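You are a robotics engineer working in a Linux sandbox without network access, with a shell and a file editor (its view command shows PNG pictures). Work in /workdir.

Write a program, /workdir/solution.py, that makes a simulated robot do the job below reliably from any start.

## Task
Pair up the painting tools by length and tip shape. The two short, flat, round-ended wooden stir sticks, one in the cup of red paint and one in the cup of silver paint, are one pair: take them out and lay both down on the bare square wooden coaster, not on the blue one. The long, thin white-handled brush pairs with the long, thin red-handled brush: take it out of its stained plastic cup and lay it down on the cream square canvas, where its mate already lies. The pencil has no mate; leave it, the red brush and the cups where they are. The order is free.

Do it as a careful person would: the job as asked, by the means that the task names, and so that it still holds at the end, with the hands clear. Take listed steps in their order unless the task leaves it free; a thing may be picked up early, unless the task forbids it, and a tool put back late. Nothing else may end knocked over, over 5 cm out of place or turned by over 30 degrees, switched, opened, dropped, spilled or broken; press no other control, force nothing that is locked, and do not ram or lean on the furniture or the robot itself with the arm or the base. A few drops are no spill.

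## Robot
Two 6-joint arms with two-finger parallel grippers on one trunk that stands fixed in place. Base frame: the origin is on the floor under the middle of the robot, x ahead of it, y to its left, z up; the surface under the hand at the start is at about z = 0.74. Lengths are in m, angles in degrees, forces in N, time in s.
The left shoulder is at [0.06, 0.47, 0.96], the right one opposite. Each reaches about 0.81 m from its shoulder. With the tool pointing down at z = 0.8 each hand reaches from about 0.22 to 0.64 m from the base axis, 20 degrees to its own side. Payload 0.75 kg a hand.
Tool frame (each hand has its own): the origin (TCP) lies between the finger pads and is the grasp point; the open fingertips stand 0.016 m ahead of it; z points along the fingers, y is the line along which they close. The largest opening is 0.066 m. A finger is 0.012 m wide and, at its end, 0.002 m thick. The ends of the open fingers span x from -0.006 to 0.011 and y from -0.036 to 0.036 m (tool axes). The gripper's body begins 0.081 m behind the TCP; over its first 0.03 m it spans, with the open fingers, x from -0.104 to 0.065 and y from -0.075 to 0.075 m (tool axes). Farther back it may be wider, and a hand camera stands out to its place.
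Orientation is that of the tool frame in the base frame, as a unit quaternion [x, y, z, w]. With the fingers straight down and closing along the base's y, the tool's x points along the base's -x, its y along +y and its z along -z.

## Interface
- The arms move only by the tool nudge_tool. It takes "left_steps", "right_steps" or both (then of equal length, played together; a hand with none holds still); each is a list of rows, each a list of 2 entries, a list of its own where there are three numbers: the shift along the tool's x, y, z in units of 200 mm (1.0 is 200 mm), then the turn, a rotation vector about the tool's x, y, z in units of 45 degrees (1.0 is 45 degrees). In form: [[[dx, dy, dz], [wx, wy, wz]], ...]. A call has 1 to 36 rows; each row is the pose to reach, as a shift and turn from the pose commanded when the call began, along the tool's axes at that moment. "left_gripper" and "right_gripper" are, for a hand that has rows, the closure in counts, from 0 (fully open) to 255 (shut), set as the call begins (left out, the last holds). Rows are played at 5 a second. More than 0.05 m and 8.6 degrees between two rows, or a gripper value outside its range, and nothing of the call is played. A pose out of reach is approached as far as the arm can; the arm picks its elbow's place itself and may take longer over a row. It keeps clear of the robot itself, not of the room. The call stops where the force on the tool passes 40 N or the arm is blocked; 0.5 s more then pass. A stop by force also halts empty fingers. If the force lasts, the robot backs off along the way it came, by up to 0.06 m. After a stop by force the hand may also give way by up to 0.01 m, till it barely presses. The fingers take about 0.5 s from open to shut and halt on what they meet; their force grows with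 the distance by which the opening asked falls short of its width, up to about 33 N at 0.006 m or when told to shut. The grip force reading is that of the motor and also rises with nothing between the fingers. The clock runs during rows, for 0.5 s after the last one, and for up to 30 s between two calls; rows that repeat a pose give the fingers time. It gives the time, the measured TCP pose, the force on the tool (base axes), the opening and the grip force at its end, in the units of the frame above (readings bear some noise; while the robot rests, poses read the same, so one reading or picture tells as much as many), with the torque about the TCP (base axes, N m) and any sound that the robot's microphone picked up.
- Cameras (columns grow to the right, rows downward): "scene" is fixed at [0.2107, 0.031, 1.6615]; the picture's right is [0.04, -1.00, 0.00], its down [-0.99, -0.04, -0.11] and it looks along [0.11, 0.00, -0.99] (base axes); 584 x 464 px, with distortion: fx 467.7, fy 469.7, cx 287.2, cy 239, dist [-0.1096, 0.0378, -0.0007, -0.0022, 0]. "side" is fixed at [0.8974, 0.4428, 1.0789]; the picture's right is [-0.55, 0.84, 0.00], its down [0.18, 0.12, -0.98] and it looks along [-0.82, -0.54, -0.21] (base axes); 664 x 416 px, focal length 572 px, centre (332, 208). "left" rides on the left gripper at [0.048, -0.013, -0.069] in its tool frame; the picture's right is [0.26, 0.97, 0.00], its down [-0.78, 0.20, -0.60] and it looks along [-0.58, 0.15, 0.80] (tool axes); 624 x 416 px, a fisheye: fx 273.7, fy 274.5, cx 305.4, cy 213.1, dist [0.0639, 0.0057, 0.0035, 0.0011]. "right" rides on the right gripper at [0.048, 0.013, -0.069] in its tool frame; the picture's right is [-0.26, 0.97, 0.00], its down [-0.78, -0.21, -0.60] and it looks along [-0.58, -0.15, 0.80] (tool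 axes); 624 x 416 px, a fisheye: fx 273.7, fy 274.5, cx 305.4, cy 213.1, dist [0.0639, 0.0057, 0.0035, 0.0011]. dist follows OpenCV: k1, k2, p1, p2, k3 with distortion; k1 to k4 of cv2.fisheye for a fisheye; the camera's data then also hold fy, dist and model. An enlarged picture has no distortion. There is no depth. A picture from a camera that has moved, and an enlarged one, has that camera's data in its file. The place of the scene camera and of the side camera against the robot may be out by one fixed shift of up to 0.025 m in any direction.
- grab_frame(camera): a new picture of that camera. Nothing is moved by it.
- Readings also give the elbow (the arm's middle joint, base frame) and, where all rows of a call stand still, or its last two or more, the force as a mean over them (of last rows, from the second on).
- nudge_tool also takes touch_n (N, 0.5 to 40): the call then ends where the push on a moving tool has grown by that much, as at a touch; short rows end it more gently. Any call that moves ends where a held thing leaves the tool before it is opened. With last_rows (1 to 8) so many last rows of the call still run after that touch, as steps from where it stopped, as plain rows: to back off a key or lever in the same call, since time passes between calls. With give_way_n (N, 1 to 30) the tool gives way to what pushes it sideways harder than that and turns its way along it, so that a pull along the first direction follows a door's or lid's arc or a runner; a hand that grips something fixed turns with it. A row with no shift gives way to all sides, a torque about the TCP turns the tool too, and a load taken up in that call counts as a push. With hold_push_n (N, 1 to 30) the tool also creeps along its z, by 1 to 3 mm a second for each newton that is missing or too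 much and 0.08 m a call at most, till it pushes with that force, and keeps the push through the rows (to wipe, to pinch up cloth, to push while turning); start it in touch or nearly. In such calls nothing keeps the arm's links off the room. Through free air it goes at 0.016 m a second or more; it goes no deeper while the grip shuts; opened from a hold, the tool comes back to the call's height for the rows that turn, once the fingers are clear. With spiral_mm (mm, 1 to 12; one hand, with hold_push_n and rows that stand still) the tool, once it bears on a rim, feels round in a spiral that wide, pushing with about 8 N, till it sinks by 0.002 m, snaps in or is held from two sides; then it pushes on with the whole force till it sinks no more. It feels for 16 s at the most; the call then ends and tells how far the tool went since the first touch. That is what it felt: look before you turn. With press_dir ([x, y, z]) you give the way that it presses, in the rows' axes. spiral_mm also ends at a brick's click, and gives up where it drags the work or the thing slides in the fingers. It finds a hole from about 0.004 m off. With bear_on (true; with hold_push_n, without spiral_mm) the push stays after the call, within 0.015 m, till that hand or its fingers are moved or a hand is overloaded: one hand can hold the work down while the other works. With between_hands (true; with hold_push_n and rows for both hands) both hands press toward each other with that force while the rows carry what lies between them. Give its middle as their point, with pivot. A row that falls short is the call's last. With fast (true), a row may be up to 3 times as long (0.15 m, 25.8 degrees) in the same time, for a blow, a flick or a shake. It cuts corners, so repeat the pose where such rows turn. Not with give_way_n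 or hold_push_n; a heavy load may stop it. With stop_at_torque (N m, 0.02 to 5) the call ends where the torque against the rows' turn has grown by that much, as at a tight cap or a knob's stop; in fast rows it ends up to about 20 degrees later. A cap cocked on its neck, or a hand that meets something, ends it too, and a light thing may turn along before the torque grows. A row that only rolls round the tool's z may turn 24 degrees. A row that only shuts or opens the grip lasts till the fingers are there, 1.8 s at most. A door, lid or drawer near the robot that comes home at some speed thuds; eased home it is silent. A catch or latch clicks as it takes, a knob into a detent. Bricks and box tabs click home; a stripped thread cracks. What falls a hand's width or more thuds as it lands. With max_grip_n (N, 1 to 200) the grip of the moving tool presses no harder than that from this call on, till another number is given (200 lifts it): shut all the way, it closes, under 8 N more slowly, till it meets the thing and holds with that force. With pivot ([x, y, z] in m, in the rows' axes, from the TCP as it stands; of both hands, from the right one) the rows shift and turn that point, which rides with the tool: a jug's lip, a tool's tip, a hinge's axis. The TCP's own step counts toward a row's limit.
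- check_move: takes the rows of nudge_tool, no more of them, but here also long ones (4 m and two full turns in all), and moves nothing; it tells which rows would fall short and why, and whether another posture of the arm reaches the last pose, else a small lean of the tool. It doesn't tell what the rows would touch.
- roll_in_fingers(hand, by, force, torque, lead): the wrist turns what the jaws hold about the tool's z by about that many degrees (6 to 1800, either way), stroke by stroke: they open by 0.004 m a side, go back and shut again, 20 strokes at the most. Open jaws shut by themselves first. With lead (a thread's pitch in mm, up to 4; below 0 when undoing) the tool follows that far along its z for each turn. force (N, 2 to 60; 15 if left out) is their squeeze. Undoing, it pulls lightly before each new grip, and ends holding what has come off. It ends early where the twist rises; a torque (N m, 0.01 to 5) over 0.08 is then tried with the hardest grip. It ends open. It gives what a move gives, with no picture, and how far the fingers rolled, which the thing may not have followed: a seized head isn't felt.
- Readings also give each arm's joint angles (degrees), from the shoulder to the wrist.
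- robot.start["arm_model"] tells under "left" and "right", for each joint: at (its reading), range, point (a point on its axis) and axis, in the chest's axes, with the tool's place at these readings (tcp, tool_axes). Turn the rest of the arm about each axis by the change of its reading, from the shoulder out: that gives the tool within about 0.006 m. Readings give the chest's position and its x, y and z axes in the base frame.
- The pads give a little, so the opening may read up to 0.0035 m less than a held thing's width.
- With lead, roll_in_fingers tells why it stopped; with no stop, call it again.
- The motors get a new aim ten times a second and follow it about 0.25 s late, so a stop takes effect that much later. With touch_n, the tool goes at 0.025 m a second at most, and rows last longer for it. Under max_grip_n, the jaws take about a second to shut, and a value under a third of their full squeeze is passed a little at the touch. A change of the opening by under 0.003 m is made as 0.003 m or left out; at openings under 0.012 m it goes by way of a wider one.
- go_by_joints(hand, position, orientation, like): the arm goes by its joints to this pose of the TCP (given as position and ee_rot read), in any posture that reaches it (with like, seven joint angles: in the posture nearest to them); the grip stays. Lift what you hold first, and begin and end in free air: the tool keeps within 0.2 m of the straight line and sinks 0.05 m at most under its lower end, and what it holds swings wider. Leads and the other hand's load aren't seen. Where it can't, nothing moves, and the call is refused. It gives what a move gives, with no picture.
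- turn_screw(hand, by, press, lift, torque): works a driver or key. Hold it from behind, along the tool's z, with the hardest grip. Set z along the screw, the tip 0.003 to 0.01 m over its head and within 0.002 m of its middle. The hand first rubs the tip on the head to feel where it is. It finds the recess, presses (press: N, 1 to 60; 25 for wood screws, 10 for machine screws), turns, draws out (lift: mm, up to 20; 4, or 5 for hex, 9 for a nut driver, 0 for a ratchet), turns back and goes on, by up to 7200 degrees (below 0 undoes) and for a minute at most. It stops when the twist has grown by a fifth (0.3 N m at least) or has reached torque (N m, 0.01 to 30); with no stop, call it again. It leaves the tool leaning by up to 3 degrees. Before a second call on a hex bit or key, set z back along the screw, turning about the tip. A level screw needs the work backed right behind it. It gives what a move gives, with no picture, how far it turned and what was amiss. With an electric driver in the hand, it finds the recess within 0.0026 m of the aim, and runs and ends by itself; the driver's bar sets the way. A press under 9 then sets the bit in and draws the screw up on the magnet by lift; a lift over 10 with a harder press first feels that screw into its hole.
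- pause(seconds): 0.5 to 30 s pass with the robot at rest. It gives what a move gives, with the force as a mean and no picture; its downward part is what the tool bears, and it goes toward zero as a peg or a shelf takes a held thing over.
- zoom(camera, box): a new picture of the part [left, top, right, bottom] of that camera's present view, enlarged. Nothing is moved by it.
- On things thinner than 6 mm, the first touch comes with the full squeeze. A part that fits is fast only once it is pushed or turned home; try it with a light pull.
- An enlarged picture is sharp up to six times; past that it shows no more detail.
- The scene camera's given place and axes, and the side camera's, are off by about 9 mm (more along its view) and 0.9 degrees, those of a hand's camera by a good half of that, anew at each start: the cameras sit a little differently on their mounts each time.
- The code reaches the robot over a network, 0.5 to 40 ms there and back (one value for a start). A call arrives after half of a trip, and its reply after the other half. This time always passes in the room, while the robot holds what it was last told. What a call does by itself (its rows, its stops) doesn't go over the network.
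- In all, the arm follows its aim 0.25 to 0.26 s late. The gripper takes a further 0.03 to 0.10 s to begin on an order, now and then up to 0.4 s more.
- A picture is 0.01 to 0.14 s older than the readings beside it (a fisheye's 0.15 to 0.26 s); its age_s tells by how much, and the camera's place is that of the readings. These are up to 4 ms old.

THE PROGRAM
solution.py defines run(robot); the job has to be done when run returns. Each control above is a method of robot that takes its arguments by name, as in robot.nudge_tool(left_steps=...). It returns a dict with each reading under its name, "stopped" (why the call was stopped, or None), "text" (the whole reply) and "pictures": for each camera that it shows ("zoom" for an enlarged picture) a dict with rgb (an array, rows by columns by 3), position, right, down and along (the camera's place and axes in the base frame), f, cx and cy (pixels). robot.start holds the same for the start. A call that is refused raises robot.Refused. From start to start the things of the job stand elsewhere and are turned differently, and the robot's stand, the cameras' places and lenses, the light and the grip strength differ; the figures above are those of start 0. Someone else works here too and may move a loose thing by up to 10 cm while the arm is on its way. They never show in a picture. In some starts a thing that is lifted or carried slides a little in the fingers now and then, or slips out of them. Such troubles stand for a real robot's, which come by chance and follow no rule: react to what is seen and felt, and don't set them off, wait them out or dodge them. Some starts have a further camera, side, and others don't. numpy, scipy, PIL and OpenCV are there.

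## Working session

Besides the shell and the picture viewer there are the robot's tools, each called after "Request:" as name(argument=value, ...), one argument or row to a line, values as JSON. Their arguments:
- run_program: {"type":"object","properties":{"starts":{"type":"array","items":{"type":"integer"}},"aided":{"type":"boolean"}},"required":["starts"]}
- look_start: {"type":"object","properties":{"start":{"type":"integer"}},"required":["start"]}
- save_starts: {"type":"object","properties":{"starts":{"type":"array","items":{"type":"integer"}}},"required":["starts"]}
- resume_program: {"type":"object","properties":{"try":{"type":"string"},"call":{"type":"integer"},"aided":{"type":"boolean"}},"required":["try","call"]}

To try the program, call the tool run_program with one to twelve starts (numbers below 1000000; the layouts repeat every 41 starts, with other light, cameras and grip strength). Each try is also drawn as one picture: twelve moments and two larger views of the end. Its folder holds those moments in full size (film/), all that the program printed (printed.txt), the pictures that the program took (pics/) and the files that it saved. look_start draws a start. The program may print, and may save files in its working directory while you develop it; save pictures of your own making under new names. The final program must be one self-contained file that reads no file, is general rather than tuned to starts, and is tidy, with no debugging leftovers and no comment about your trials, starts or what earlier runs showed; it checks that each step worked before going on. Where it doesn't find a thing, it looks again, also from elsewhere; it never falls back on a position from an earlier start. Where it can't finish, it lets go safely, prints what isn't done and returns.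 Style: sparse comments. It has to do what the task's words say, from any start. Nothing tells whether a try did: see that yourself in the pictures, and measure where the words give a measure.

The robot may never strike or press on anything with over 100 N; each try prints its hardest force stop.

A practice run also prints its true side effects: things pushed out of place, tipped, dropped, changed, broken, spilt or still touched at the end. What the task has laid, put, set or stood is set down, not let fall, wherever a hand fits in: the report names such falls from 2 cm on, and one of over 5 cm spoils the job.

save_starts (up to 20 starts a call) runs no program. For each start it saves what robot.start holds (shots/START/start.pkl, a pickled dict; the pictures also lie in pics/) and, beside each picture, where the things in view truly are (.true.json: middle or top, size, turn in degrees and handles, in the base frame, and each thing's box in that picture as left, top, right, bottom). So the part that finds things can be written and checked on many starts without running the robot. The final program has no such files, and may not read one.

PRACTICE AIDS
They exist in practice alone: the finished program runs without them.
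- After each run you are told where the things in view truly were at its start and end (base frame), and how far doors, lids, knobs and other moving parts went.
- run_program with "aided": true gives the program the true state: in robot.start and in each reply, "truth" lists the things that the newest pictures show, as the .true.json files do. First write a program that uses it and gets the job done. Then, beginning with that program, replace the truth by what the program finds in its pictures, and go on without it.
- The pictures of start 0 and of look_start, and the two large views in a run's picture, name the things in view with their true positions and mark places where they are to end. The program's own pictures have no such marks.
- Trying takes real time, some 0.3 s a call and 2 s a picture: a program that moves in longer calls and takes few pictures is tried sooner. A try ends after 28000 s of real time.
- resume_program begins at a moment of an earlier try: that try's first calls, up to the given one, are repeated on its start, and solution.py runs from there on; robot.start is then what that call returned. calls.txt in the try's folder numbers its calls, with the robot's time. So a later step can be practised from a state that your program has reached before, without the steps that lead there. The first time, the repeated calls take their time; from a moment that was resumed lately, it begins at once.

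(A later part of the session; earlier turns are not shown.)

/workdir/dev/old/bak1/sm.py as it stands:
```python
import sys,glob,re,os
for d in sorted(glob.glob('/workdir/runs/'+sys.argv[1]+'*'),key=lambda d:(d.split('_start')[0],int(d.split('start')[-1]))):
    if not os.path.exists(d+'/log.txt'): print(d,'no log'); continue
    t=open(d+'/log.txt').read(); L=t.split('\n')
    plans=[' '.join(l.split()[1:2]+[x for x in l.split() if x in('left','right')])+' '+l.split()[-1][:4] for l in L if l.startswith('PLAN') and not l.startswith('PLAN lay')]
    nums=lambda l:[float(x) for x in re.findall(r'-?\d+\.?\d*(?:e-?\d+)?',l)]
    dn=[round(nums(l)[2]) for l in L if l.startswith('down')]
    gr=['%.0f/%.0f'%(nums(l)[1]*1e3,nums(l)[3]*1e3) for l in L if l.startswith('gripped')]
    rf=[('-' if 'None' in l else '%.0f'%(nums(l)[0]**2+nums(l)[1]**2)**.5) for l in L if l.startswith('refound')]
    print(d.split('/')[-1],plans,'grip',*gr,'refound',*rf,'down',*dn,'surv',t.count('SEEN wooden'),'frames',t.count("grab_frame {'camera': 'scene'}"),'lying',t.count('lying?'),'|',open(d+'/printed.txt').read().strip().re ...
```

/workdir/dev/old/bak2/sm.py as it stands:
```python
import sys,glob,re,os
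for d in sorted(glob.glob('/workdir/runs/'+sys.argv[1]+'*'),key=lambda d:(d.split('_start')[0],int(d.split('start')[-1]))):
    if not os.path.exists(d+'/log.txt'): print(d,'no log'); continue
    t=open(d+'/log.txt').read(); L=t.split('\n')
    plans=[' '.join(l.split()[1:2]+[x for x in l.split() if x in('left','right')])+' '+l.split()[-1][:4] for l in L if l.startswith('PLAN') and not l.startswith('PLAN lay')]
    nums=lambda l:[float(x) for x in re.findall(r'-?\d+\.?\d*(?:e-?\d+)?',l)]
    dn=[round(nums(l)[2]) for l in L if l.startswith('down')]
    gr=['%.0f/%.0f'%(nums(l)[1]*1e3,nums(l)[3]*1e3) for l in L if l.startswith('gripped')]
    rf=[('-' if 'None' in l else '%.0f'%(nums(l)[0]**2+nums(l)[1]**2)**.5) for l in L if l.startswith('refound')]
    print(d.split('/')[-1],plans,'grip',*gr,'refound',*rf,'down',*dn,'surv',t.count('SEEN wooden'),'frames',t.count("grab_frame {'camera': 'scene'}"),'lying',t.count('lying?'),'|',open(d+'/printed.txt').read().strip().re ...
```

```bash
cd /workdir; python3 dev/sm.py 035 v; grep -vE "^  (pic|guess|square|cups|  ends|centre|lying|mount)" runs/035_start10/log.txt | cut -c1-170 | awk '/^DROP white/,/PLAN silver/' | grep -vE "stir stick" | head -70
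```

```text
035_start5 surv 10 frames 10 
   white l 70/50/0.0/0.0/0.028 c0.52 g5.4/54/2 DROP 
   white l 114/136/-30/0/0.028 c11.8 
   white l 78/56/0/0/0.017 c14.0 g6.7/59/10 rf49 rf4 dn1 
   silver r 50/20/0.0/0.0/0.028 c2.66 g8.6/21/0 DROP 
   silver l 66/14/0/0.0/0.028 c4.57 
   silver l 66/40/0/4.0/0.028 c4.84 g8.5/47/23 rf7 dn3 
   red l 50/20/0.0/0.0/0.028 c1.51 g6.0/16/-4 DROP 
   red l -78/25/0/0.0/0.028 c7.06 g8.5/27/22 rf13 dn2
035_start10 surv 8 frames 8 
   white l 66/50/0.0/0.0/0.028 c0.71 g5.0/51/-1 DROP 
   white l 90/80/0/0/0.028 c0.58 
   white l 90/56/0/0/0.028 c0.74 g7.0/56/11 rf24 dn-5 
   silver r 58/20/0.0/0.0/0.028 c0.36 g8.8/24/4 DROP 
   silver r 78/25/0/0.0/0.028 c2.42 g8.5/29/20 rf10 dn2 
   red l 58/20/0.0/0.0/0.028 c0.72 g7.0/21/1 DROP 
   red l 78/57/0/0.0/0.028 c6.04 g8.5/59/14 rf11 dn2
035_start14 surv 10 frames 10 
   white l 70/50/0.0/0.0/0.028 c0.65 g5.5/51/2 DROP 
   white l 90/80/0/0/0.028 c1.89 g6.4/79/12 rf3 dn-4 
   silver r 54/20/0.0/0.0/0.028 c4.02 g8.7/23/2 DROP 
   silver r -78/40/0/0.0/0.028 c11.0 [ stopped in row 1 (right hand): the force on the tool passed its limit] 
   silver r 102/57/-12/4.0/0.028 c10.4 
   silver r 78/57/12/-4.0/0.028 c14.9 
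   silver r 102/40/-12/0.0/0.028 c13.2 g8.5/39/20 rf4 dn-3 
   red r 34/20/0.0/0.0/0.028 c4.50 g8.8/22/4 DROP 
   red r 66/40/0/0.0/0.017 c4.63 g8.4/44/15 rf5 dn2
035_start19 surv 9 frames 9 
   white l 66/50/0.0/0.0/0.028 c0.59 g5.6/50/1 DROP 
   white l 90/56/0/0/0.028 c0.71 g6.8/55/13 rf3 dn-4 
   silver r 58/20/0.0/0.0/0.028 c0.86 g7.2/22/-0 DROP 
   silver l 70/20/0.0/0.0/0.028 c0.89 g7.3/18/3 rf7 dn1 
   red l 66/20/0.0/0.0/0.028 c0.48 g6.6/20/1 DROP 
   red l 90/97/0/0.0/0.028 c5.01 g8.6/97/14 [ stopped in row 13 (left hand): the held thing left the tool; the comm] 
   red l -114/57/0/4.0/0.028 c3.18 
   red l 102/57/0/-4.0/0.028 c2.69 g8.5/58/15 rf6 dn1
DROP white brush 17 19 [0.343 0.294 0.853]
  move left 4 [0.334 0.3   0.833] [ 2.905 -4.179  5.539] 0.997 0.02 [4.0, -2.1, 6.4] None 35.9
  move left 3 [0.334 0.301 0.833] [ 2.605 -3.679  5.239] 0.8415 0.02 [3.9, -3.5, 4.9] None 37.0
  move left 4 [0.326 0.304 0.85 ] [-5.095 -0.379 -8.261] 1.495 0.02 [-2.1, -0.4, -10.4] None 38.3
  move left 3 [0.327 0.304 0.863] [-4.595 -0.479 -8.161] 1.4755 0.02 [-2.4, -1.2, -9.9] None 39.4
  move left 33 [0.269 0.579 1.041] [-1.2 -0.7 -8.6] 1.9613 0.0658 [-0.3, -1.0, -9.8] None 46.6
  rod white brush [ 1.81   0.259 -0.853] [-0.238  0.887 -1.618  0.   ] 0.9088  like 0.9091
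  candidate white brush False [0.321 0.297 0.78 ] -167 0 0.8665
SEEN wooden coaster [ 0.501 -0.01   0.746] 54  False
SEEN canvas [0.307 0.261 0.776] 0  False
SEEN white brush [0.321 0.297 0.78 ] -167 False True
PLAN white brush 50 left 90 0.08 0/0/0.028 [0.298 0.223 0.776] 166.0442 0.0 0.5834
  move left 28 [0.324 0.295 0.883] [ 2.876 -2.155  5.9  ] 1.1806 0.0658 [2.8, -0.9, 6.8] None 57.9
  rod white brush [-1.829 -1.999 -4.376] [-0.468  2.052 -6.024  0.   ] 0.9064  like 0.9691
  move left 4 [0.322 0.294 0.848] [ 3.161 -3.531  6.024] 1.3064 0.0658 [2.7, -3.5, 6.3] None 59.8
  rod white brush [ 0.43  -2.478  2.702] [-0.093  0.727 -0.135  0.   ] 0.9331  like 1.0
  move left 3 [0.321 0.294 0.847] [ 2.261 -3.231  4.924] 1.1465 0.0283 [-1.1, 0.9, 5.0] None 62.3
  move left 4 [0.323 0.292 0.809] [ 3.763 -4.084  6.135] 0.9892 0.0283 [2.8, -1.7, 7.1] None 63.6
  rod white brush [ 1.148 -9.854 -1.085] [0.002 0.016 0.071 0.   ] 0.4461  like 0.0
  move left 4 [0.321 0.293 0.798] [ 4.649 -4.033  6.424] 1.0064 0.0283 [4.3, -2.6, 8.2] None 65.3
  move left 2 [0.322 0.292 0.795] [ 4.949 -4.533  7.424] 1.1678 0.0283 [4.6, -2.9, 10.6] None 66.2
  move left 2 [0.322 0.29  0.792] [ 5.549 -7.233  9.024] 1.7447 0.0272 [1.6, -4.0, 11.3] None 67.1
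  move left 7 [0.32  0.292 0.789] [ 3.549 -4.733  5.724] 1.2504 0.0 [1.6, -1.5, 4.8] None 69.2
  move left 3 [0.32  0.292 0.789] [ 3.549 -4.933  5.824] 1.3377 0.017 [1.2, -2.1, 12.3] None 70.6
  move left 4 [0.311 0.298 0.806] [-5.151  0.767 -7.076] 1.2057 0.017 [-2.4, -0.3, -9.8] None 71.9
  move left 3 [0.311 0.298 0.819] [-5.351  0.967 -7.076] 1.3457 0.017 [-2.9, 1.0, -11.1] None 73.0
  move left 32 [0.267 0.577 1.046] [-2.7 -2.9 -3.6] 1.0871 0.0655 [-6.9, -4.9, -7.8] None 79.9
  rod white brush [ 1.666  0.506 -0.552] [-0.194  0.726 -1.239  0.   ] 0.9134  like 0.9091
  candidate white brush False [0.337 0.327 0.78 ] -167 0 0.8709
SEEN wooden coaster [ 0.501 -0.01   0.746] 54  False
SEEN canvas [0.305 0.268 0.776] 1  False
SEEN white brush [0.337 0.327 0.78 ] -167 False True
PLAN white brush 50 left 90 0.056 0/0/0.028 [0.312 0.307 0.776] 349.5489 0.0 0.7496
  move left 28 [0.362 0.331 0.882] [ 2.057 -1.094  5.2  ] 0.9623 0.0655 [4.1, -1.5, 6.7] None 91.5
  rod white brush [-5.673 -0.765 -2.675] [-0.309  1.32  -5.752  0.   ] 0.9054  like 1.0
  move left 4 [0.356 0.328 0.848] [ 1.569 -2.781  3.962] 1.0062 0.0655 [-2.8, 2.1, 4.0] None 93.5
  rod white brush [-0.867 -2.943  0.664] [-0.074  0.506 -0.277  0.   ] 0.9381  like 1.0
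  move left 3 [0.355 0.328 0.847] [ 0.969 -2.781  3.262] 0.8074 0.0275 [-4.0, 2.9, 2.1] None 95.2
  move left 4 [0.357 0.325 0.809] [ 3.555 -3.908  5.269] 1.0951 0.0275 [4.3, -0.8, 6.4] None 96.5
  rod white brush [ 0.852 -2.674  0.776] [-0.039  0.245 -0.229  0.   ] 0.909  like 1.0
  move left 4 [0.355 0.323 0.797] [ 3.562 -3.79   5.095] 1.3278 0.0275 [3.7, -1.0, 6.7] None 98.2
  move left 2 [0.355 0.323 0.793] [ 3.462 -3.69   5.195] 1.3278 0.0275 [4.6, -0.8, 5.3] None 99.2
  move left 2 [0.355 0.323 0.79 ] [ 3.262 -3.99   5.995] 1.238 0.0275 [1.4, 0.9, 10.9] None 100.1
  move left 7 [0.355 0.324 0.789] [ 3.062 -3.49   4.995] 1.1526 0.007 [1.3, 0.9, 13.0] None 102.2
gripped 0.007 0.0563 90.5117 0.0107
  move left 4 [0.345 0.327 0.805] [-6.038  0.21  -8.805] 1.3926 0.0067 [-1.8, 2.5, -10.2] None 103.5
  move left 3 [0.346 0.327 0.819] [-5.938  0.01  -8.905] 1.3926 0.0067 [-2.5, 0.2, -10.6] None 104.6
PLAN lay white brush [0.312 0.307 0.776] 349.5489 0.0 0.4496
carry heights [0 0 0 0 0 0 0 0 0 0 0 0 0 0 0 0 0 0 0 0 0 0 0 0 0]
  move left 2 [0.346 0.327 0.828] [-5.738 -0.19  -8.313] 1.2878 0.0067 [-3.5, 0.7, -10.9] None 105.7
  move left 27 [0.291 0.308 0.832] [ 2.433 -2.549  5.292] 0.9985 0.0067 [4.3, -1.1, 7.1] None 111.6
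  marks [-0.024  0.     0.004] 0.6077 1.0216
refound [-24.   0.   0.] 0.0
register [-24.   0.   0.] [-27.991  12.015   0.   ]
  move left 4 [0.266 0.309 0.812] [ 3.666 -4.699  4.884] 1.2535 0.0067 [4.0, -1.6, 7.1] None 113.0
  move left 4 [0.265 0.31  0.799] [ 3.298 -5.448  4.976] 1.287 0.0067 [2.6, -3.6, 7.0] None 114.4
  move left 2 [0.265 0.311 0.795] [ 3.298 -5.148  4.576] 1.2137 0.0067 [2.5, -3.5, 7.4] None 115.3
  move left 2 [0.265 0.31  0.79 ] [ 3.298 -5.248  3.676] 1.1289 0.0067 [1.5, -1.0, 7.1] None 116.2
  move left 2 [0.265 0.31  0.787] [ 3.598 -5.248  4.776] 1.2431 0.0067 [-0.4, 1.4, 19.0] None 117.3
down [-0.067 -0.549 -5.108] [0.288 0.307 0.776] 349.5489
  move left 2 [0.262 0.312 0.79 ] [-3.   1.2 -4.5] 0.901 0.0067 [-1.4, 1.5, -10.9] None 118.2
  move left 3 [0.262 0.311 0.791] [-3.   0.4 -3.9] 0.7601 0.017 [1.3, 0.5, -7.9] None 119.5
  move left 3 [0.26  0.312 0.839] [-5.1  1.5 -6.1] 1.0055 0.0168 [-1.7, 1.6, -10.4] None 120.7
  move left 14 [0.267 0.578 1.046] [-3.3 -2.1 -3.8] 1.0626 0.0655 [-9.3, -7.2, -8.4] None 124.0
  rod white brush [-1.136  0.396  0.428] [-0.005 -0.06   0.602  0.   ] 0.8861  like 0.9091
  candidate white brush False [0.254 0.318 0.78 ] -4 0 0.8449
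SEEN wooden coaster [ 0.477 -0.01   0.746] 54  False
SEEN canvas [0.281 0.267 0.776] 0  False
SEEN white brush [0.254 0.318 0.78 ] -4 False True
```

```bash
cd /workdir; cat dev/build.sh; wc -l dev/*.py; ls runs | tail -5
```

```text
#!/bin/bash
# build.sh dev [extra.py]  |  build.sh final
cd /workdir
if [ "$1" = final ]; then cat dev/{geom,fit,find,plan,job}.py | grep -vE '^\s*(LOG|KEEP|SURVEY|TRUTH)\(' > solution.py
else cat dev/{geom,fit,find,plan,job}.py $2 dev/dbg.py > solution.py; fi
python3 -m py_compile solution.py && wc -l solution.py; rm -rf __pycache__
    13 dev/base0.py
    64 dev/dbg.py
    34 dev/dims.py
    29 dev/drops.py
    63 dev/exp2.py
    82 dev/exp3.py
    46 dev/exp6.py
   312 dev/find.py
    20 dev/fing.py
    47 dev/fing2.py
   456 dev/fit.py
   187 dev/geom.py
     8 dev/hov.py
    10 dev/hovs.py
    66 dev/ident.py
   445 dev/job.py
    17 dev/mont.py
   256 dev/plan.py
    16 dev/rolls.py
    18 dev/sm.py
    24 dev/sq_stats.py
    26 dev/st_stats.py
    14 dev/stat.py
     4 dev/sub.py
     4 dev/sv.py
    43 dev/t_cups.py
    21 dev/t_down.py
    40 dev/t_first.py
    34 dev/t_fit.py
    26 dev/t_hov2.py
    43 dev/t_hov3.py
    11 dev/t_hov4.py
    35 dev/t_hover.py
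    11 dev/t_laid.py
    33 dev/t_lay.py
    23 dev/t_lib.py
    38 dev/t_plan.py
    34 dev/t_rough.py
    21 dev/t_scene.py
    12 dev/t_seek.py
     5 dev/v.py
  2691 total
034_start93
035_start10
035_start14
035_start19
035_start5
```

```bash
cd /workdir; cat dev/job.py
```

```text
class Interrupted(Exception):
    pass


class Hand:
    def __init__(self, robot, name):
        start = robot.start
        self.robot, self.name, self.side = robot, name, 1 if name == "left" else -1
        self.reach = Reach(start["arm_model"][name], np.array(start["chest position"]))
        self.read(start)
        self.aim = (self.p, self.axes)
        self.hold, self.parked = None, False
        self.camera = HandCamera(robot, self)

    def read(self, reply):
        self.p = np.array(reply[self.name + "_position"], float)
        self.axes = Rotation.from_quat(reply[self.name + "_ee_rot"]).as_matrix()
        self.gap, self.force = reply[self.name + "_finger_gap"], reply[self.name + "_force"]

    def play(self, poses, gap=None, **options):
        self.parked = False
        if gap is not None:
            options[self.name + "_gripper"] = int(round(255 * (1 - gap / OPEN)))
        poses = [self.reach.ease(*pose) for pose in poses]
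        for first in range(0, len(poses), 36):
            part, (p0, axes0) = poses[first:first + 36], self.aim
            rows = [[(axes0.T @ (p - p0) / 0.2).tolist(), (turn_vector(axes0.T @ axes) / (np.pi / 4)).tolist()]
                    for p, axes in part]
            try:
                reply = self.robot.nudge_tool(**{self.name + "_steps": rows}, **options)
            except self.robot.Refused as why:
                raise Interrupted(why) from None
            self.read(reply)
            self.aim, trouble = part[-1], reply["stopped"]
            LOG('  move', self.name, len(rows), self.p, (self.p - self.aim[0]) * 1e3, np.degrees(np.linalg.norm(turn_vector(self.axes.T @ self.aim[1]))), self.gap, reply[self.name + '_force'], reply['stopped'], reply['time_s'])
            if np.linalg.norm(self.aim[0] - self.p) > 0.045 or np.linalg.norm(turn_vector(self.axes.T @ self.aim[1])) > 0.2:
                trouble = trouble or "the arm fell short"
            if trouble and ("left the tool" in trouble or (self.hold and self.gap < 0.002)):
                self.hold, trouble = None, "it slipped out of the fingers"
            if trouble:
                self.aim = (self.p, self.axes)
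                raise Interrupted(trouble)

    def route(self, waypoints, step, start=None):
        poses = [start or self.aim]
        for p, axes in waypoints:
            poses += self.reach.path(*poses[-1], p, axes, step)
        return poses[1:] + poses[-1:]

    def go(self, *waypoints, step=0.03, **options):
        self.play(self.route(waypoints, step), **options)

    def fingers(self, gap, rows=3, **options):
        self.play([self.aim] * rows, gap=gap, **options)

    def offset(self, p, axes):
        """The pose to command so that the trailing arm comes to rest at this one."""
        lag = self.aim[0] - self.p
        return p + unit(lag) * min(np.linalg.norm(lag), 0.03), axes @ self.axes.T @ self.aim[1]

    def held_up(self):
        return self.p[2] - self.aim[0][2] > 0.016

    def settle(self, p, axes, within):
        for _ in range(2):
            self.go(self.offset(p, axes), step=0.015)
            if np.linalg.norm(self.p - p) < within or self.held_up():
                break

    def centre(self, p):
        """Brings the fingers round p, closely from side to side: a stick that one finger pushes along the rim rolls."""
        for _ in range(6):
            error = self.axes.T @ (p - self.p)
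            LOG('  centre', error * 1e3)
            wrong = np.abs(error) > (0.006, 0.0012, 0.005)
            if not wrong.any():
                break
            self.go((self.aim[0] + self.axes @ (error * wrong * (0.7, 1.0, 0.7)), self.aim[1]))

    def rise(self, shift, step=0.012):
        """Friction holds the arm back when it starts upward, so it is asked again for what it lacks."""
        goal = self.p + shift
        self.go((self.aim[0] + shift, self.aim[1]), step=step)
        if goal[2] - self.p[2] > 0.005:
            self.go((self.aim[0] + UP * (goal[2] - self.p[2]), self.aim[1]), step=step)

    def sink(self, p, axes, firmness=1.0):
        """Goes down past p in short steps, until the arm trails and pushes more than it does in free air."""
        target, axes = self.offset(p, axes)
        target[2] = min(target[2], p[2] - 0.004)
        loads = []
        for height in np.arange(0.007, -0.03, -0.004):
            self.go((target + UP * height, axes), step=0.005)
            loads.append((self.p[2] - self.aim[0][2]) / 0.003 + self.force[2] / 5)
            only_friction = self.p[2] - p[2] > 0.012 and self.force[2] < 9
            if (loads[-1] - min(loads) > firmness or self.held_up()) and not only_friction:
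                return
        raise Interrupted("the fingers feel nothing under them")

    def let_go(self):
        """Takes the push off the surface, opens and lifts clear."""
        self.hold = None
        self.go((self.p + UP * 0.008, self.axes))
        self.fingers(LOOSE)
        self.rise(UP * 0.05, step=0.03)

    def back_off(self):
        try:
            if not self.hold:
                self.fingers(max(self.gap, LOOSE))
            self.rise(UP * 0.03)
        except Interrupted as why:
            print(f"{self.name} hand: {why}")

    def travel(self, p, axes, height=0.94, **options):
        p0, axes0 = self.aim
        self.go(self.reach.ease(np.r_[p0[:2], max(p0[2], height)], axes0), (np.r_[p[:2], max(p[2], height)], axes),
                (p, axes), step=0.04, **options)

    def park(self):
        """Out of the fixed camera's view of the table; low if there is something to drop."""
        for _ in range(3):
            if self.parked:
                return
            try:
                if self.hold:
                    self.travel(*self.hold.laying(np.array([0.33, 0.5 * self.side, 0.86]), 90 - 90 * np.sign(self.hold.angle), 0.0))
                else:
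                    self.travel(np.array([0.27, 0.58 * self.side, 1.05]), tool_axes(0, 0), 0.97, gap=OPEN)
                    if np.linalg.norm(self.p - self.aim[0]) > 0.015:
                        self.aim = (self.p, self.axes)
                self.parked = True
            except Interrupted as why:
                print(f"{self.name} hand: {why}")
                self.back_off()


class Job:
    def __init__(self, robot):
        self.hands = [Hand(robot, name) for name in ("right", "left")]
        self.scene = Camera(robot, "scene")
        self.layout, self.first_picture = Layout(), None
        self.shifts, self.cups = [], {}
        self.tries, self.pinches = dict.fromkeys(TOOLS, 0), {tool: [] for tool in TOOLS}
        self.handled, self.unlaid = set(), set()

    def viewpoints(self):
        """The fixed camera, then the free hands' cameras from above the table."""
        for hand in self.hands:
            hand.park()
        yield self.scene
        yield self.scene
        for x, y, tilt in ((0.46, 0.1, 12), (0.3, 0.22, -10), (0.42, 0.03, -6), (0.46, 0.28, 8)):
            for hand in self.hands:
                if hand.hold:
                    continue
                try:
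                    hand.travel(np.array([x, y * hand.side, 0.99]), tool_axes(-15 * hand.side, tilt))
                except Interrupted as why:
                    print(f"{hand.name} hand: {why}")
                hand.camera.calibrate()
                yield hand.camera
                hand.park()

    def find_tool(self, camera, frame, tool, cups, close_ups, layout):
        """A tool that was seen in its cup stands in no other, and can lie only where the picture has changed."""
        squares, rods = {**self.layout.squares, **layout.squares}, {**self.layout.rods, **layout.rods}
        if tool in self.cups:
            cups = [cup for cup in cups if np.linalg.norm((cup[1] - self.cups[tool])[:2]) < 0.14]
            if camera is self.scene:
                frame.changed = ramp(np.abs(frame.image - self.first_picture).max(-1), 0.04, 0.12)

        def credible(rod):
            """It is no part of another kind of tool, and only a camera that sees its square says if it is on it."""
            if any(rod.runs_along(other) for other in rods.values() if other.tool.flat != tool.flat):
                return False
            return tool.goal in close_ups or tool.goal not in squares or not squares[tool.goal].covers(rod.middle, 0.02)

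        laid = seek_laid(*close_ups[tool.goal], tool) if tool in self.handled and tool.goal in close_ups else ()
        lying = (found for found in seek_lying(camera, frame, tool, squares.values()) if credible(found[1]))
        return likeliest(chain(laid, seek_standing(camera, cups, tool), lying))

    def look(self, camera, layout, wanted):
        """Adds to the layout what this camera shows of the things that it lacks."""
        frame, close_ups, before = camera.frame(), {}, {*layout.squares, *layout.rods}
        KEEP('survey', None)
        cups = find_cups(frame)
        for surface in (COASTER, CANVAS):
            if surface not in layout.squares or any(t.goal is surface and t not in layout.rods for t in wanted):
                square, edges = find_square(camera, frame, surface)
                if square:
                    edges.view.origin = edges.view.origin + layout.squares.setdefault(surface, square).centre - square.centre
                    close_ups[surface] = layout.squares[surface], edges
        if self.first_picture is None:
            self.first_picture = frame.image
        if not len(layout.busy):
            layout.busy, layout.bulky = find_clutter(frame)
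            layout.cups = [place for value, place, _ in cups if value > 0.45 and not any(
                square.covers(frame.view.at_height(place, square.centre[2])) for square in layout.squares.values())]
        for tool in wanted:
            rod = layout.rods.get(tool) or self.find_tool(camera, frame, tool, cups, close_ups, layout)
            if rod:
                layout.add(rod)
                if rod.standing:
                    self.cups[tool] = rod.rim
        if camera is not self.scene:
            layout.by_hand |= {*layout.squares, *layout.rods} - before

    def survey(self):
        layout = Layout()
        for camera in self.viewpoints():
            held = [hand.hold.tool for hand in self.hands if hand.hold]
            wanted = [tool for tool in TOOLS if tool not in held]
            self.look(camera, layout, wanted)
            if all(tool.goal in layout.squares for tool in held) and (held or all(map(layout.knows, wanted))):
                break
        layout.cups += self.cups.values()
        layout.recall(self.layout)
        self.layout = layout
        for hand in self.hands:
            hand.park()
        SURVEY(self)

    def register(self, thing, mapped, measured):
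        """Moves the map, and the fixed camera with it, toward where a hand has found a thing."""
        if thing in self.layout.by_hand:
            return
        self.shifts.append(np.clip(self.scene.shift + (measured - mapped) * [1, 1, 0], -0.07, 0.07))
        usual = np.median(self.shifts, 0)
        by = usual + np.clip(self.shifts[-1] - usual, -0.015, 0.015) - self.scene.shift
        self.scene.shift = self.scene.shift + by
        self.cups = {tool: rim + by for tool, rim in self.cups.items()}
        self.layout.shift(by)
        LOG('register', (measured - mapped) * 1e3, self.scene.shift * 1e3)

    def plan(self, tool, options):
        layout = self.layout
        terrain, square = Terrain(layout, tool), layout.squares[tool.goal]
        company = layout.company(tool)
        mates = [other for other in TOOLS if other is not tool and other.goal is tool.goal and not layout.done(other)]
        if not mates or len(company):
            return best_plan(terrain, options, lanes(tool, square, company, False))
        mate = mates[0]
        mate_terrain = Terrain(layout, mate)
        mate_options = grips(self.hands, mate_terrain, layout.rods[mate]) if mate in layout.rods else []

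        def afterwards(spot, azimuth):
            opposite = [(0.0, 2 * square.centre - spot, azimuth + flip) for flip in (0, 180)]
            plan = best_plan(mate_terrain, mate_options, opposite)
            return min(plan.cost, 12.0) if plan else 12.0

        return best_plan(terrain, options, lanes(tool, square, company, True), afterwards)

    def sight(self, hand, rod, spread, angle):
        edges = hand.camera.close_up(rod.extent(), 2 * spread[0])
        KEEP('sight ' + rod.tool.name, hand)
        seen, support = locate_rod(edges, rod, spread, angle)
        if support < 0.5:
            return None
        return seen if seen.standing else Rod.between(seen.tool, seen.tip, seen.at(seen.tool.length))

    def fetch(self, hand, hold):
        """Closes in on a tool, looking again at each stage, then grips it and lifts it clear."""
        tool = hold.tool
        mapped = self.layout.rods[tool]
        p, axes = hold.taking(mapped)
        hand.travel(p - axes[:, 2] * STAND_OFF, axes, gap=OPEN)
        hand.camera.calibrate()
        doubt = min(0.014 + 0.008 * self.tries[tool] + 0.006 * (not self.shifts), 0.038)
        rod = self.sight(hand, mapped, [doubt, doubt, 0.008], 4.0)
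        if not rod and not mapped.standing:
            rod = self.sight(hand, mapped, [0.02, 0.02, 0.02], (11.0, 11.0, 5.0))
        if not rod:
            raise Interrupted("it is not where it was seen")
        if rod.standing:
            self.register(tool, mapped.rim, rod.rim)
        else:
            self.pinches[tool].append(hold)
        p, axes = hold.taking(rod)
        hand.settle(p - axes[:, 2] * (0.043 if rod.standing else 0.06), axes, 0.01)
        rod = self.sight(hand, rod, [0.007] * 3, 1.5)
        if not rod:
            raise Interrupted("it is not where it was seen")
        if not rod.standing:
            hand.fingers(hold.gap + 0.0003 * abs(hold.skew))
        p, axes = hold.taking(rod)
        hand.settle(p - axes[:, 2] * (0.0 if rod.standing else 0.018), axes, 0.007)
        if hand.held_up():
            raise Interrupted("something is in the fingers' way")
        rod = self.sight(hand, rod, [0.004] * 3, 1.5) or rod
        p = rod.at(hold.station) - axes[:, 2] * hold.depth
        if rod.standing:
            hand.centre(p)
        else:
            hand.sink(p, axes, 1.3)
        TRUTH('open', hand, hold)
        self.handled.add(tool)
        hand.fingers(0.0, rows=7, max_grip_n=15 if rod.standing else 22)
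        TRUTH('closed', hand, hold)
        if not 0.003 < hand.gap < 0.013:
            raise Interrupted("the fingers missed it")
        hand.hold = Hold.of(rod, hand.p, hand.axes)
        LOG('gripped', hand.gap, hand.hold.station, hand.hold.angle, hand.hold.depth)
        del self.layout.rods[tool]
        self.unlaid.add(tool)
        hand.rise(way_out(rod))

    def carry(self, plan):
        """Takes the held tool to just over its place, never higher than what is still ahead calls for.

        The arm hangs below its aim wherever the shoulder has to lift.
        """
        hand, hold, terrain = plan.hand, plan.hand.hold, Terrain(self.layout, plan.hold.tool)
        p, axes = hold.laying(plan.spot, plan.azimuth, plan.dip)
        hover = p + UP * (HOVER + 0.0012 * max(plan.dip, 0.0))
        poses = [(hand.p, hand.axes)] + hand.reach.path(hand.p, hand.axes, hover, axes, 0.015)
        droop = UP * 0.1 * np.abs(np.linspace(0, hold.tool.length, 17) - hold.station)[:, None]
        lowest = [q[2] + 0.02 - min(terrain.low.room(np.vstack([hold.rod_in(q, a).spine() - droop, q + FINGER_ENDS @ a.T])),
                                    terrain.tall.room(q + HAND_BODY @ a.T)) for q, a in poses]
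        heights = [max(hand.p[2] - 0.015 * k, hover[2], *lowest[max(k - 1, 0):]) for k in range(len(poses))]
        LOG('carry heights', np.round((np.array(heights) - hover[2]) * 1e3).astype(int))
        if heights[0] > hand.p[2] + 0.005:
            hand.rise(UP * (heights[0] - hand.p[2]), step=0.02)
        poses = [(np.r_[q[:2], z], a) for (q, a), z in zip(poses, heights)]
        sags = np.diff([hand.reach.solve(*pose)[0][0] for pose in poses]) < 0
        hand.go(*[(q + UP * SAG * sag, a) for (q, a), sag in zip(poses[1:], sags)], (hover, axes), step=0.025)

    def set_down(self, plan, level=np.eye(3)):
        hand = plan.hand
        p, axes = hand.hold.laying(plan.spot, plan.azimuth, plan.dip)
        axes = level.T @ axes
        hand.settle(p + UP * 0.02, axes, 0.005)
        self.unlaid.discard(hand.hold.tool)
        hand.sink(p, axes)
        self.layout.add(Rod.through(hand.hold.tool, plan.spot + UP * hand.hold.tool.half_thick, plan.azimuth, 0.0))
        LOG('down', (hand.p - p) * 1e3, plan.spot, plan.azimuth)
        TRUTH('down', hand, hand.hold)
        hand.let_go()

    def deliver(self, hand):
        """Lays the held tool in its place. Looks the table over again if that place is not where it was."""
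        tool, confirmed = hand.hold.tool, False
        for _ in range(4):
            plan = hand.hold and self.plan(tool, [(0.0, hand, hand.hold)])
            if not plan:
                return
            LOG('PLAN lay', tool.name, plan.spot, plan.azimuth, plan.dip, plan.cost)
            self.carry(plan)
            mapped = self.layout.squares[tool.goal]
            square, level = (refind_coaster if tool.goal is COASTER else refind_canvas)(hand.camera, mapped)
            KEEP('hover ' + tool.name, hand)
            TRUTH('hover', hand, hand.hold)
            turned = wrap(bearing(square.axes[:, 0]) - bearing(mapped.axes[:, 0])) if square else np.inf
            LOG('refound', square and (square.centre - mapped.centre) * 1e3, turned)
            if abs(turned) < 15 and np.linalg.norm(square.centre - mapped.centre) < (0.06 if confirmed else 0.035):
                self.register(tool.goal, mapped.centre, square.centre)
                spot = square.place(mapped.local(plan.spot))
                return self.set_down(plan._replace(spot=spot, azimuth=plan.azimuth + turned), level)
            if confirmed:
                return self.set_down(plan)
            self.survey()
            confirmed = np.linalg.norm(self.layout.squares[tool.goal].centre - mapped.centre) < 0.008

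    def put_aside(self, hand):
        """Lays the held tool on a clear part of the table, where both hands may reach it."""
        tool, layout = hand.hold.tool, self.layout
        taken = cKDTree(np.vstack([layout.busy] + [square.spread(1.0, 30) for square in layout.squares.values()])[:, :2])
        places = []
        for spot in lattice(np.arange(0.3, 0.6, 0.03), np.arange(-0.45, 0.46, 0.03), (TABLE,)):
            for azimuth in range(0, 360, 30):
                gap = taken.query(Rod.through(tool, spot, azimuth, 0.0).spine()[:, :2])[0].min()
                places.append((4 * np.linalg.norm(spot[:2] - [0.4, 0.0]) + 9 * ramp(gap, 0.03, 0.0), spot, azimuth))
        plan = best_plan(Terrain(layout, tool), [(0.0, hand, hand.hold)], sorted(places, key=itemgetter(0)))
        if plan:
            self.carry(plan)
            self.set_down(plan)

    def abandon(self, hand):
        """The last resort: the held tool goes straight down onto whatever is under it."""
        rod = hand.hold.rod_in(hand.p, hand.axes)
        with contextlib.suppress(Interrupted):
            hand.go(hand.hold.laying(np.r_[rod.middle[:2], TABLE], bearing(rod.axes[:, 0]), 0.0), step=0.005, touch_n=15)
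        hand.let_go()

    def move(self, hand, hold):
        self.tries[hold.tool] += 1
        for step in [partial(self.fetch, hold=hold)] + [self.deliver] * 3 + [self.put_aside] * 3 + [self.abandon]:
            try:
                step(hand)
            except Interrupted as why:
                print(f"{hold.tool.name}: {why}")
                hand.back_off()
            if not hand.hold:
                break

    def wanting(self, tool):
        """A tool that only fell into its place is laid there afresh."""
        if self.layout.done(tool):
            return tool in self.unlaid and len(self.pinches[tool]) < 3 and self.tries[tool] < 9
        return self.layout.knows(tool) and self.tries[tool] < 9

    def next_grip(self):
        """If no grip suits the tool's place as well, it is taken anyhow, to be put aside and taken anew."""
        for tool in filter(self.wanting, TOOLS):
            options = grips(self.hands, Terrain(self.layout, tool), self.layout.rods[tool], self.pinches[tool])
            plan = self.plan(tool, options)
            LOG('PLAN', tool.name, len(options), *((plan.hand.name, plan.hold.angle, plan.hold.station, f'{plan.hold.skew}/{plan.hold.cant}/{plan.hold.gap}', plan.spot, plan.azimuth, plan.dip, plan.cost) if plan else ()))
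            if plan:
                return plan.hand, plan.hold
            if options and not self.layout.done(tool):
                return options[0][1:]
        return None

    def work(self):
        while True:
            self.survey()
            grip = self.next_grip()
            if not grip:
                break
            self.move(*grip)

    def give_up(self):
        for hand in self.hands:
            with contextlib.suppress(Interrupted):
                if hand.hold:
                    self.abandon(hand)
            hand.park()

    def report(self):
        for tool in TOOLS:
            if not self.layout.done(tool) or tool in self.layout.unseen:
                print(f"Not done: the {tool.name} is not seen lying on the {tool.goal.name}.")


def run(robot):
    job = Job(robot)
    try:
        job.work()
    except Exception as error:
        LOG('CRASH', __import__('traceback').format_exc())
        print(f"Stopped early: {error!r}")
        job.give_up()
    job.report()
```

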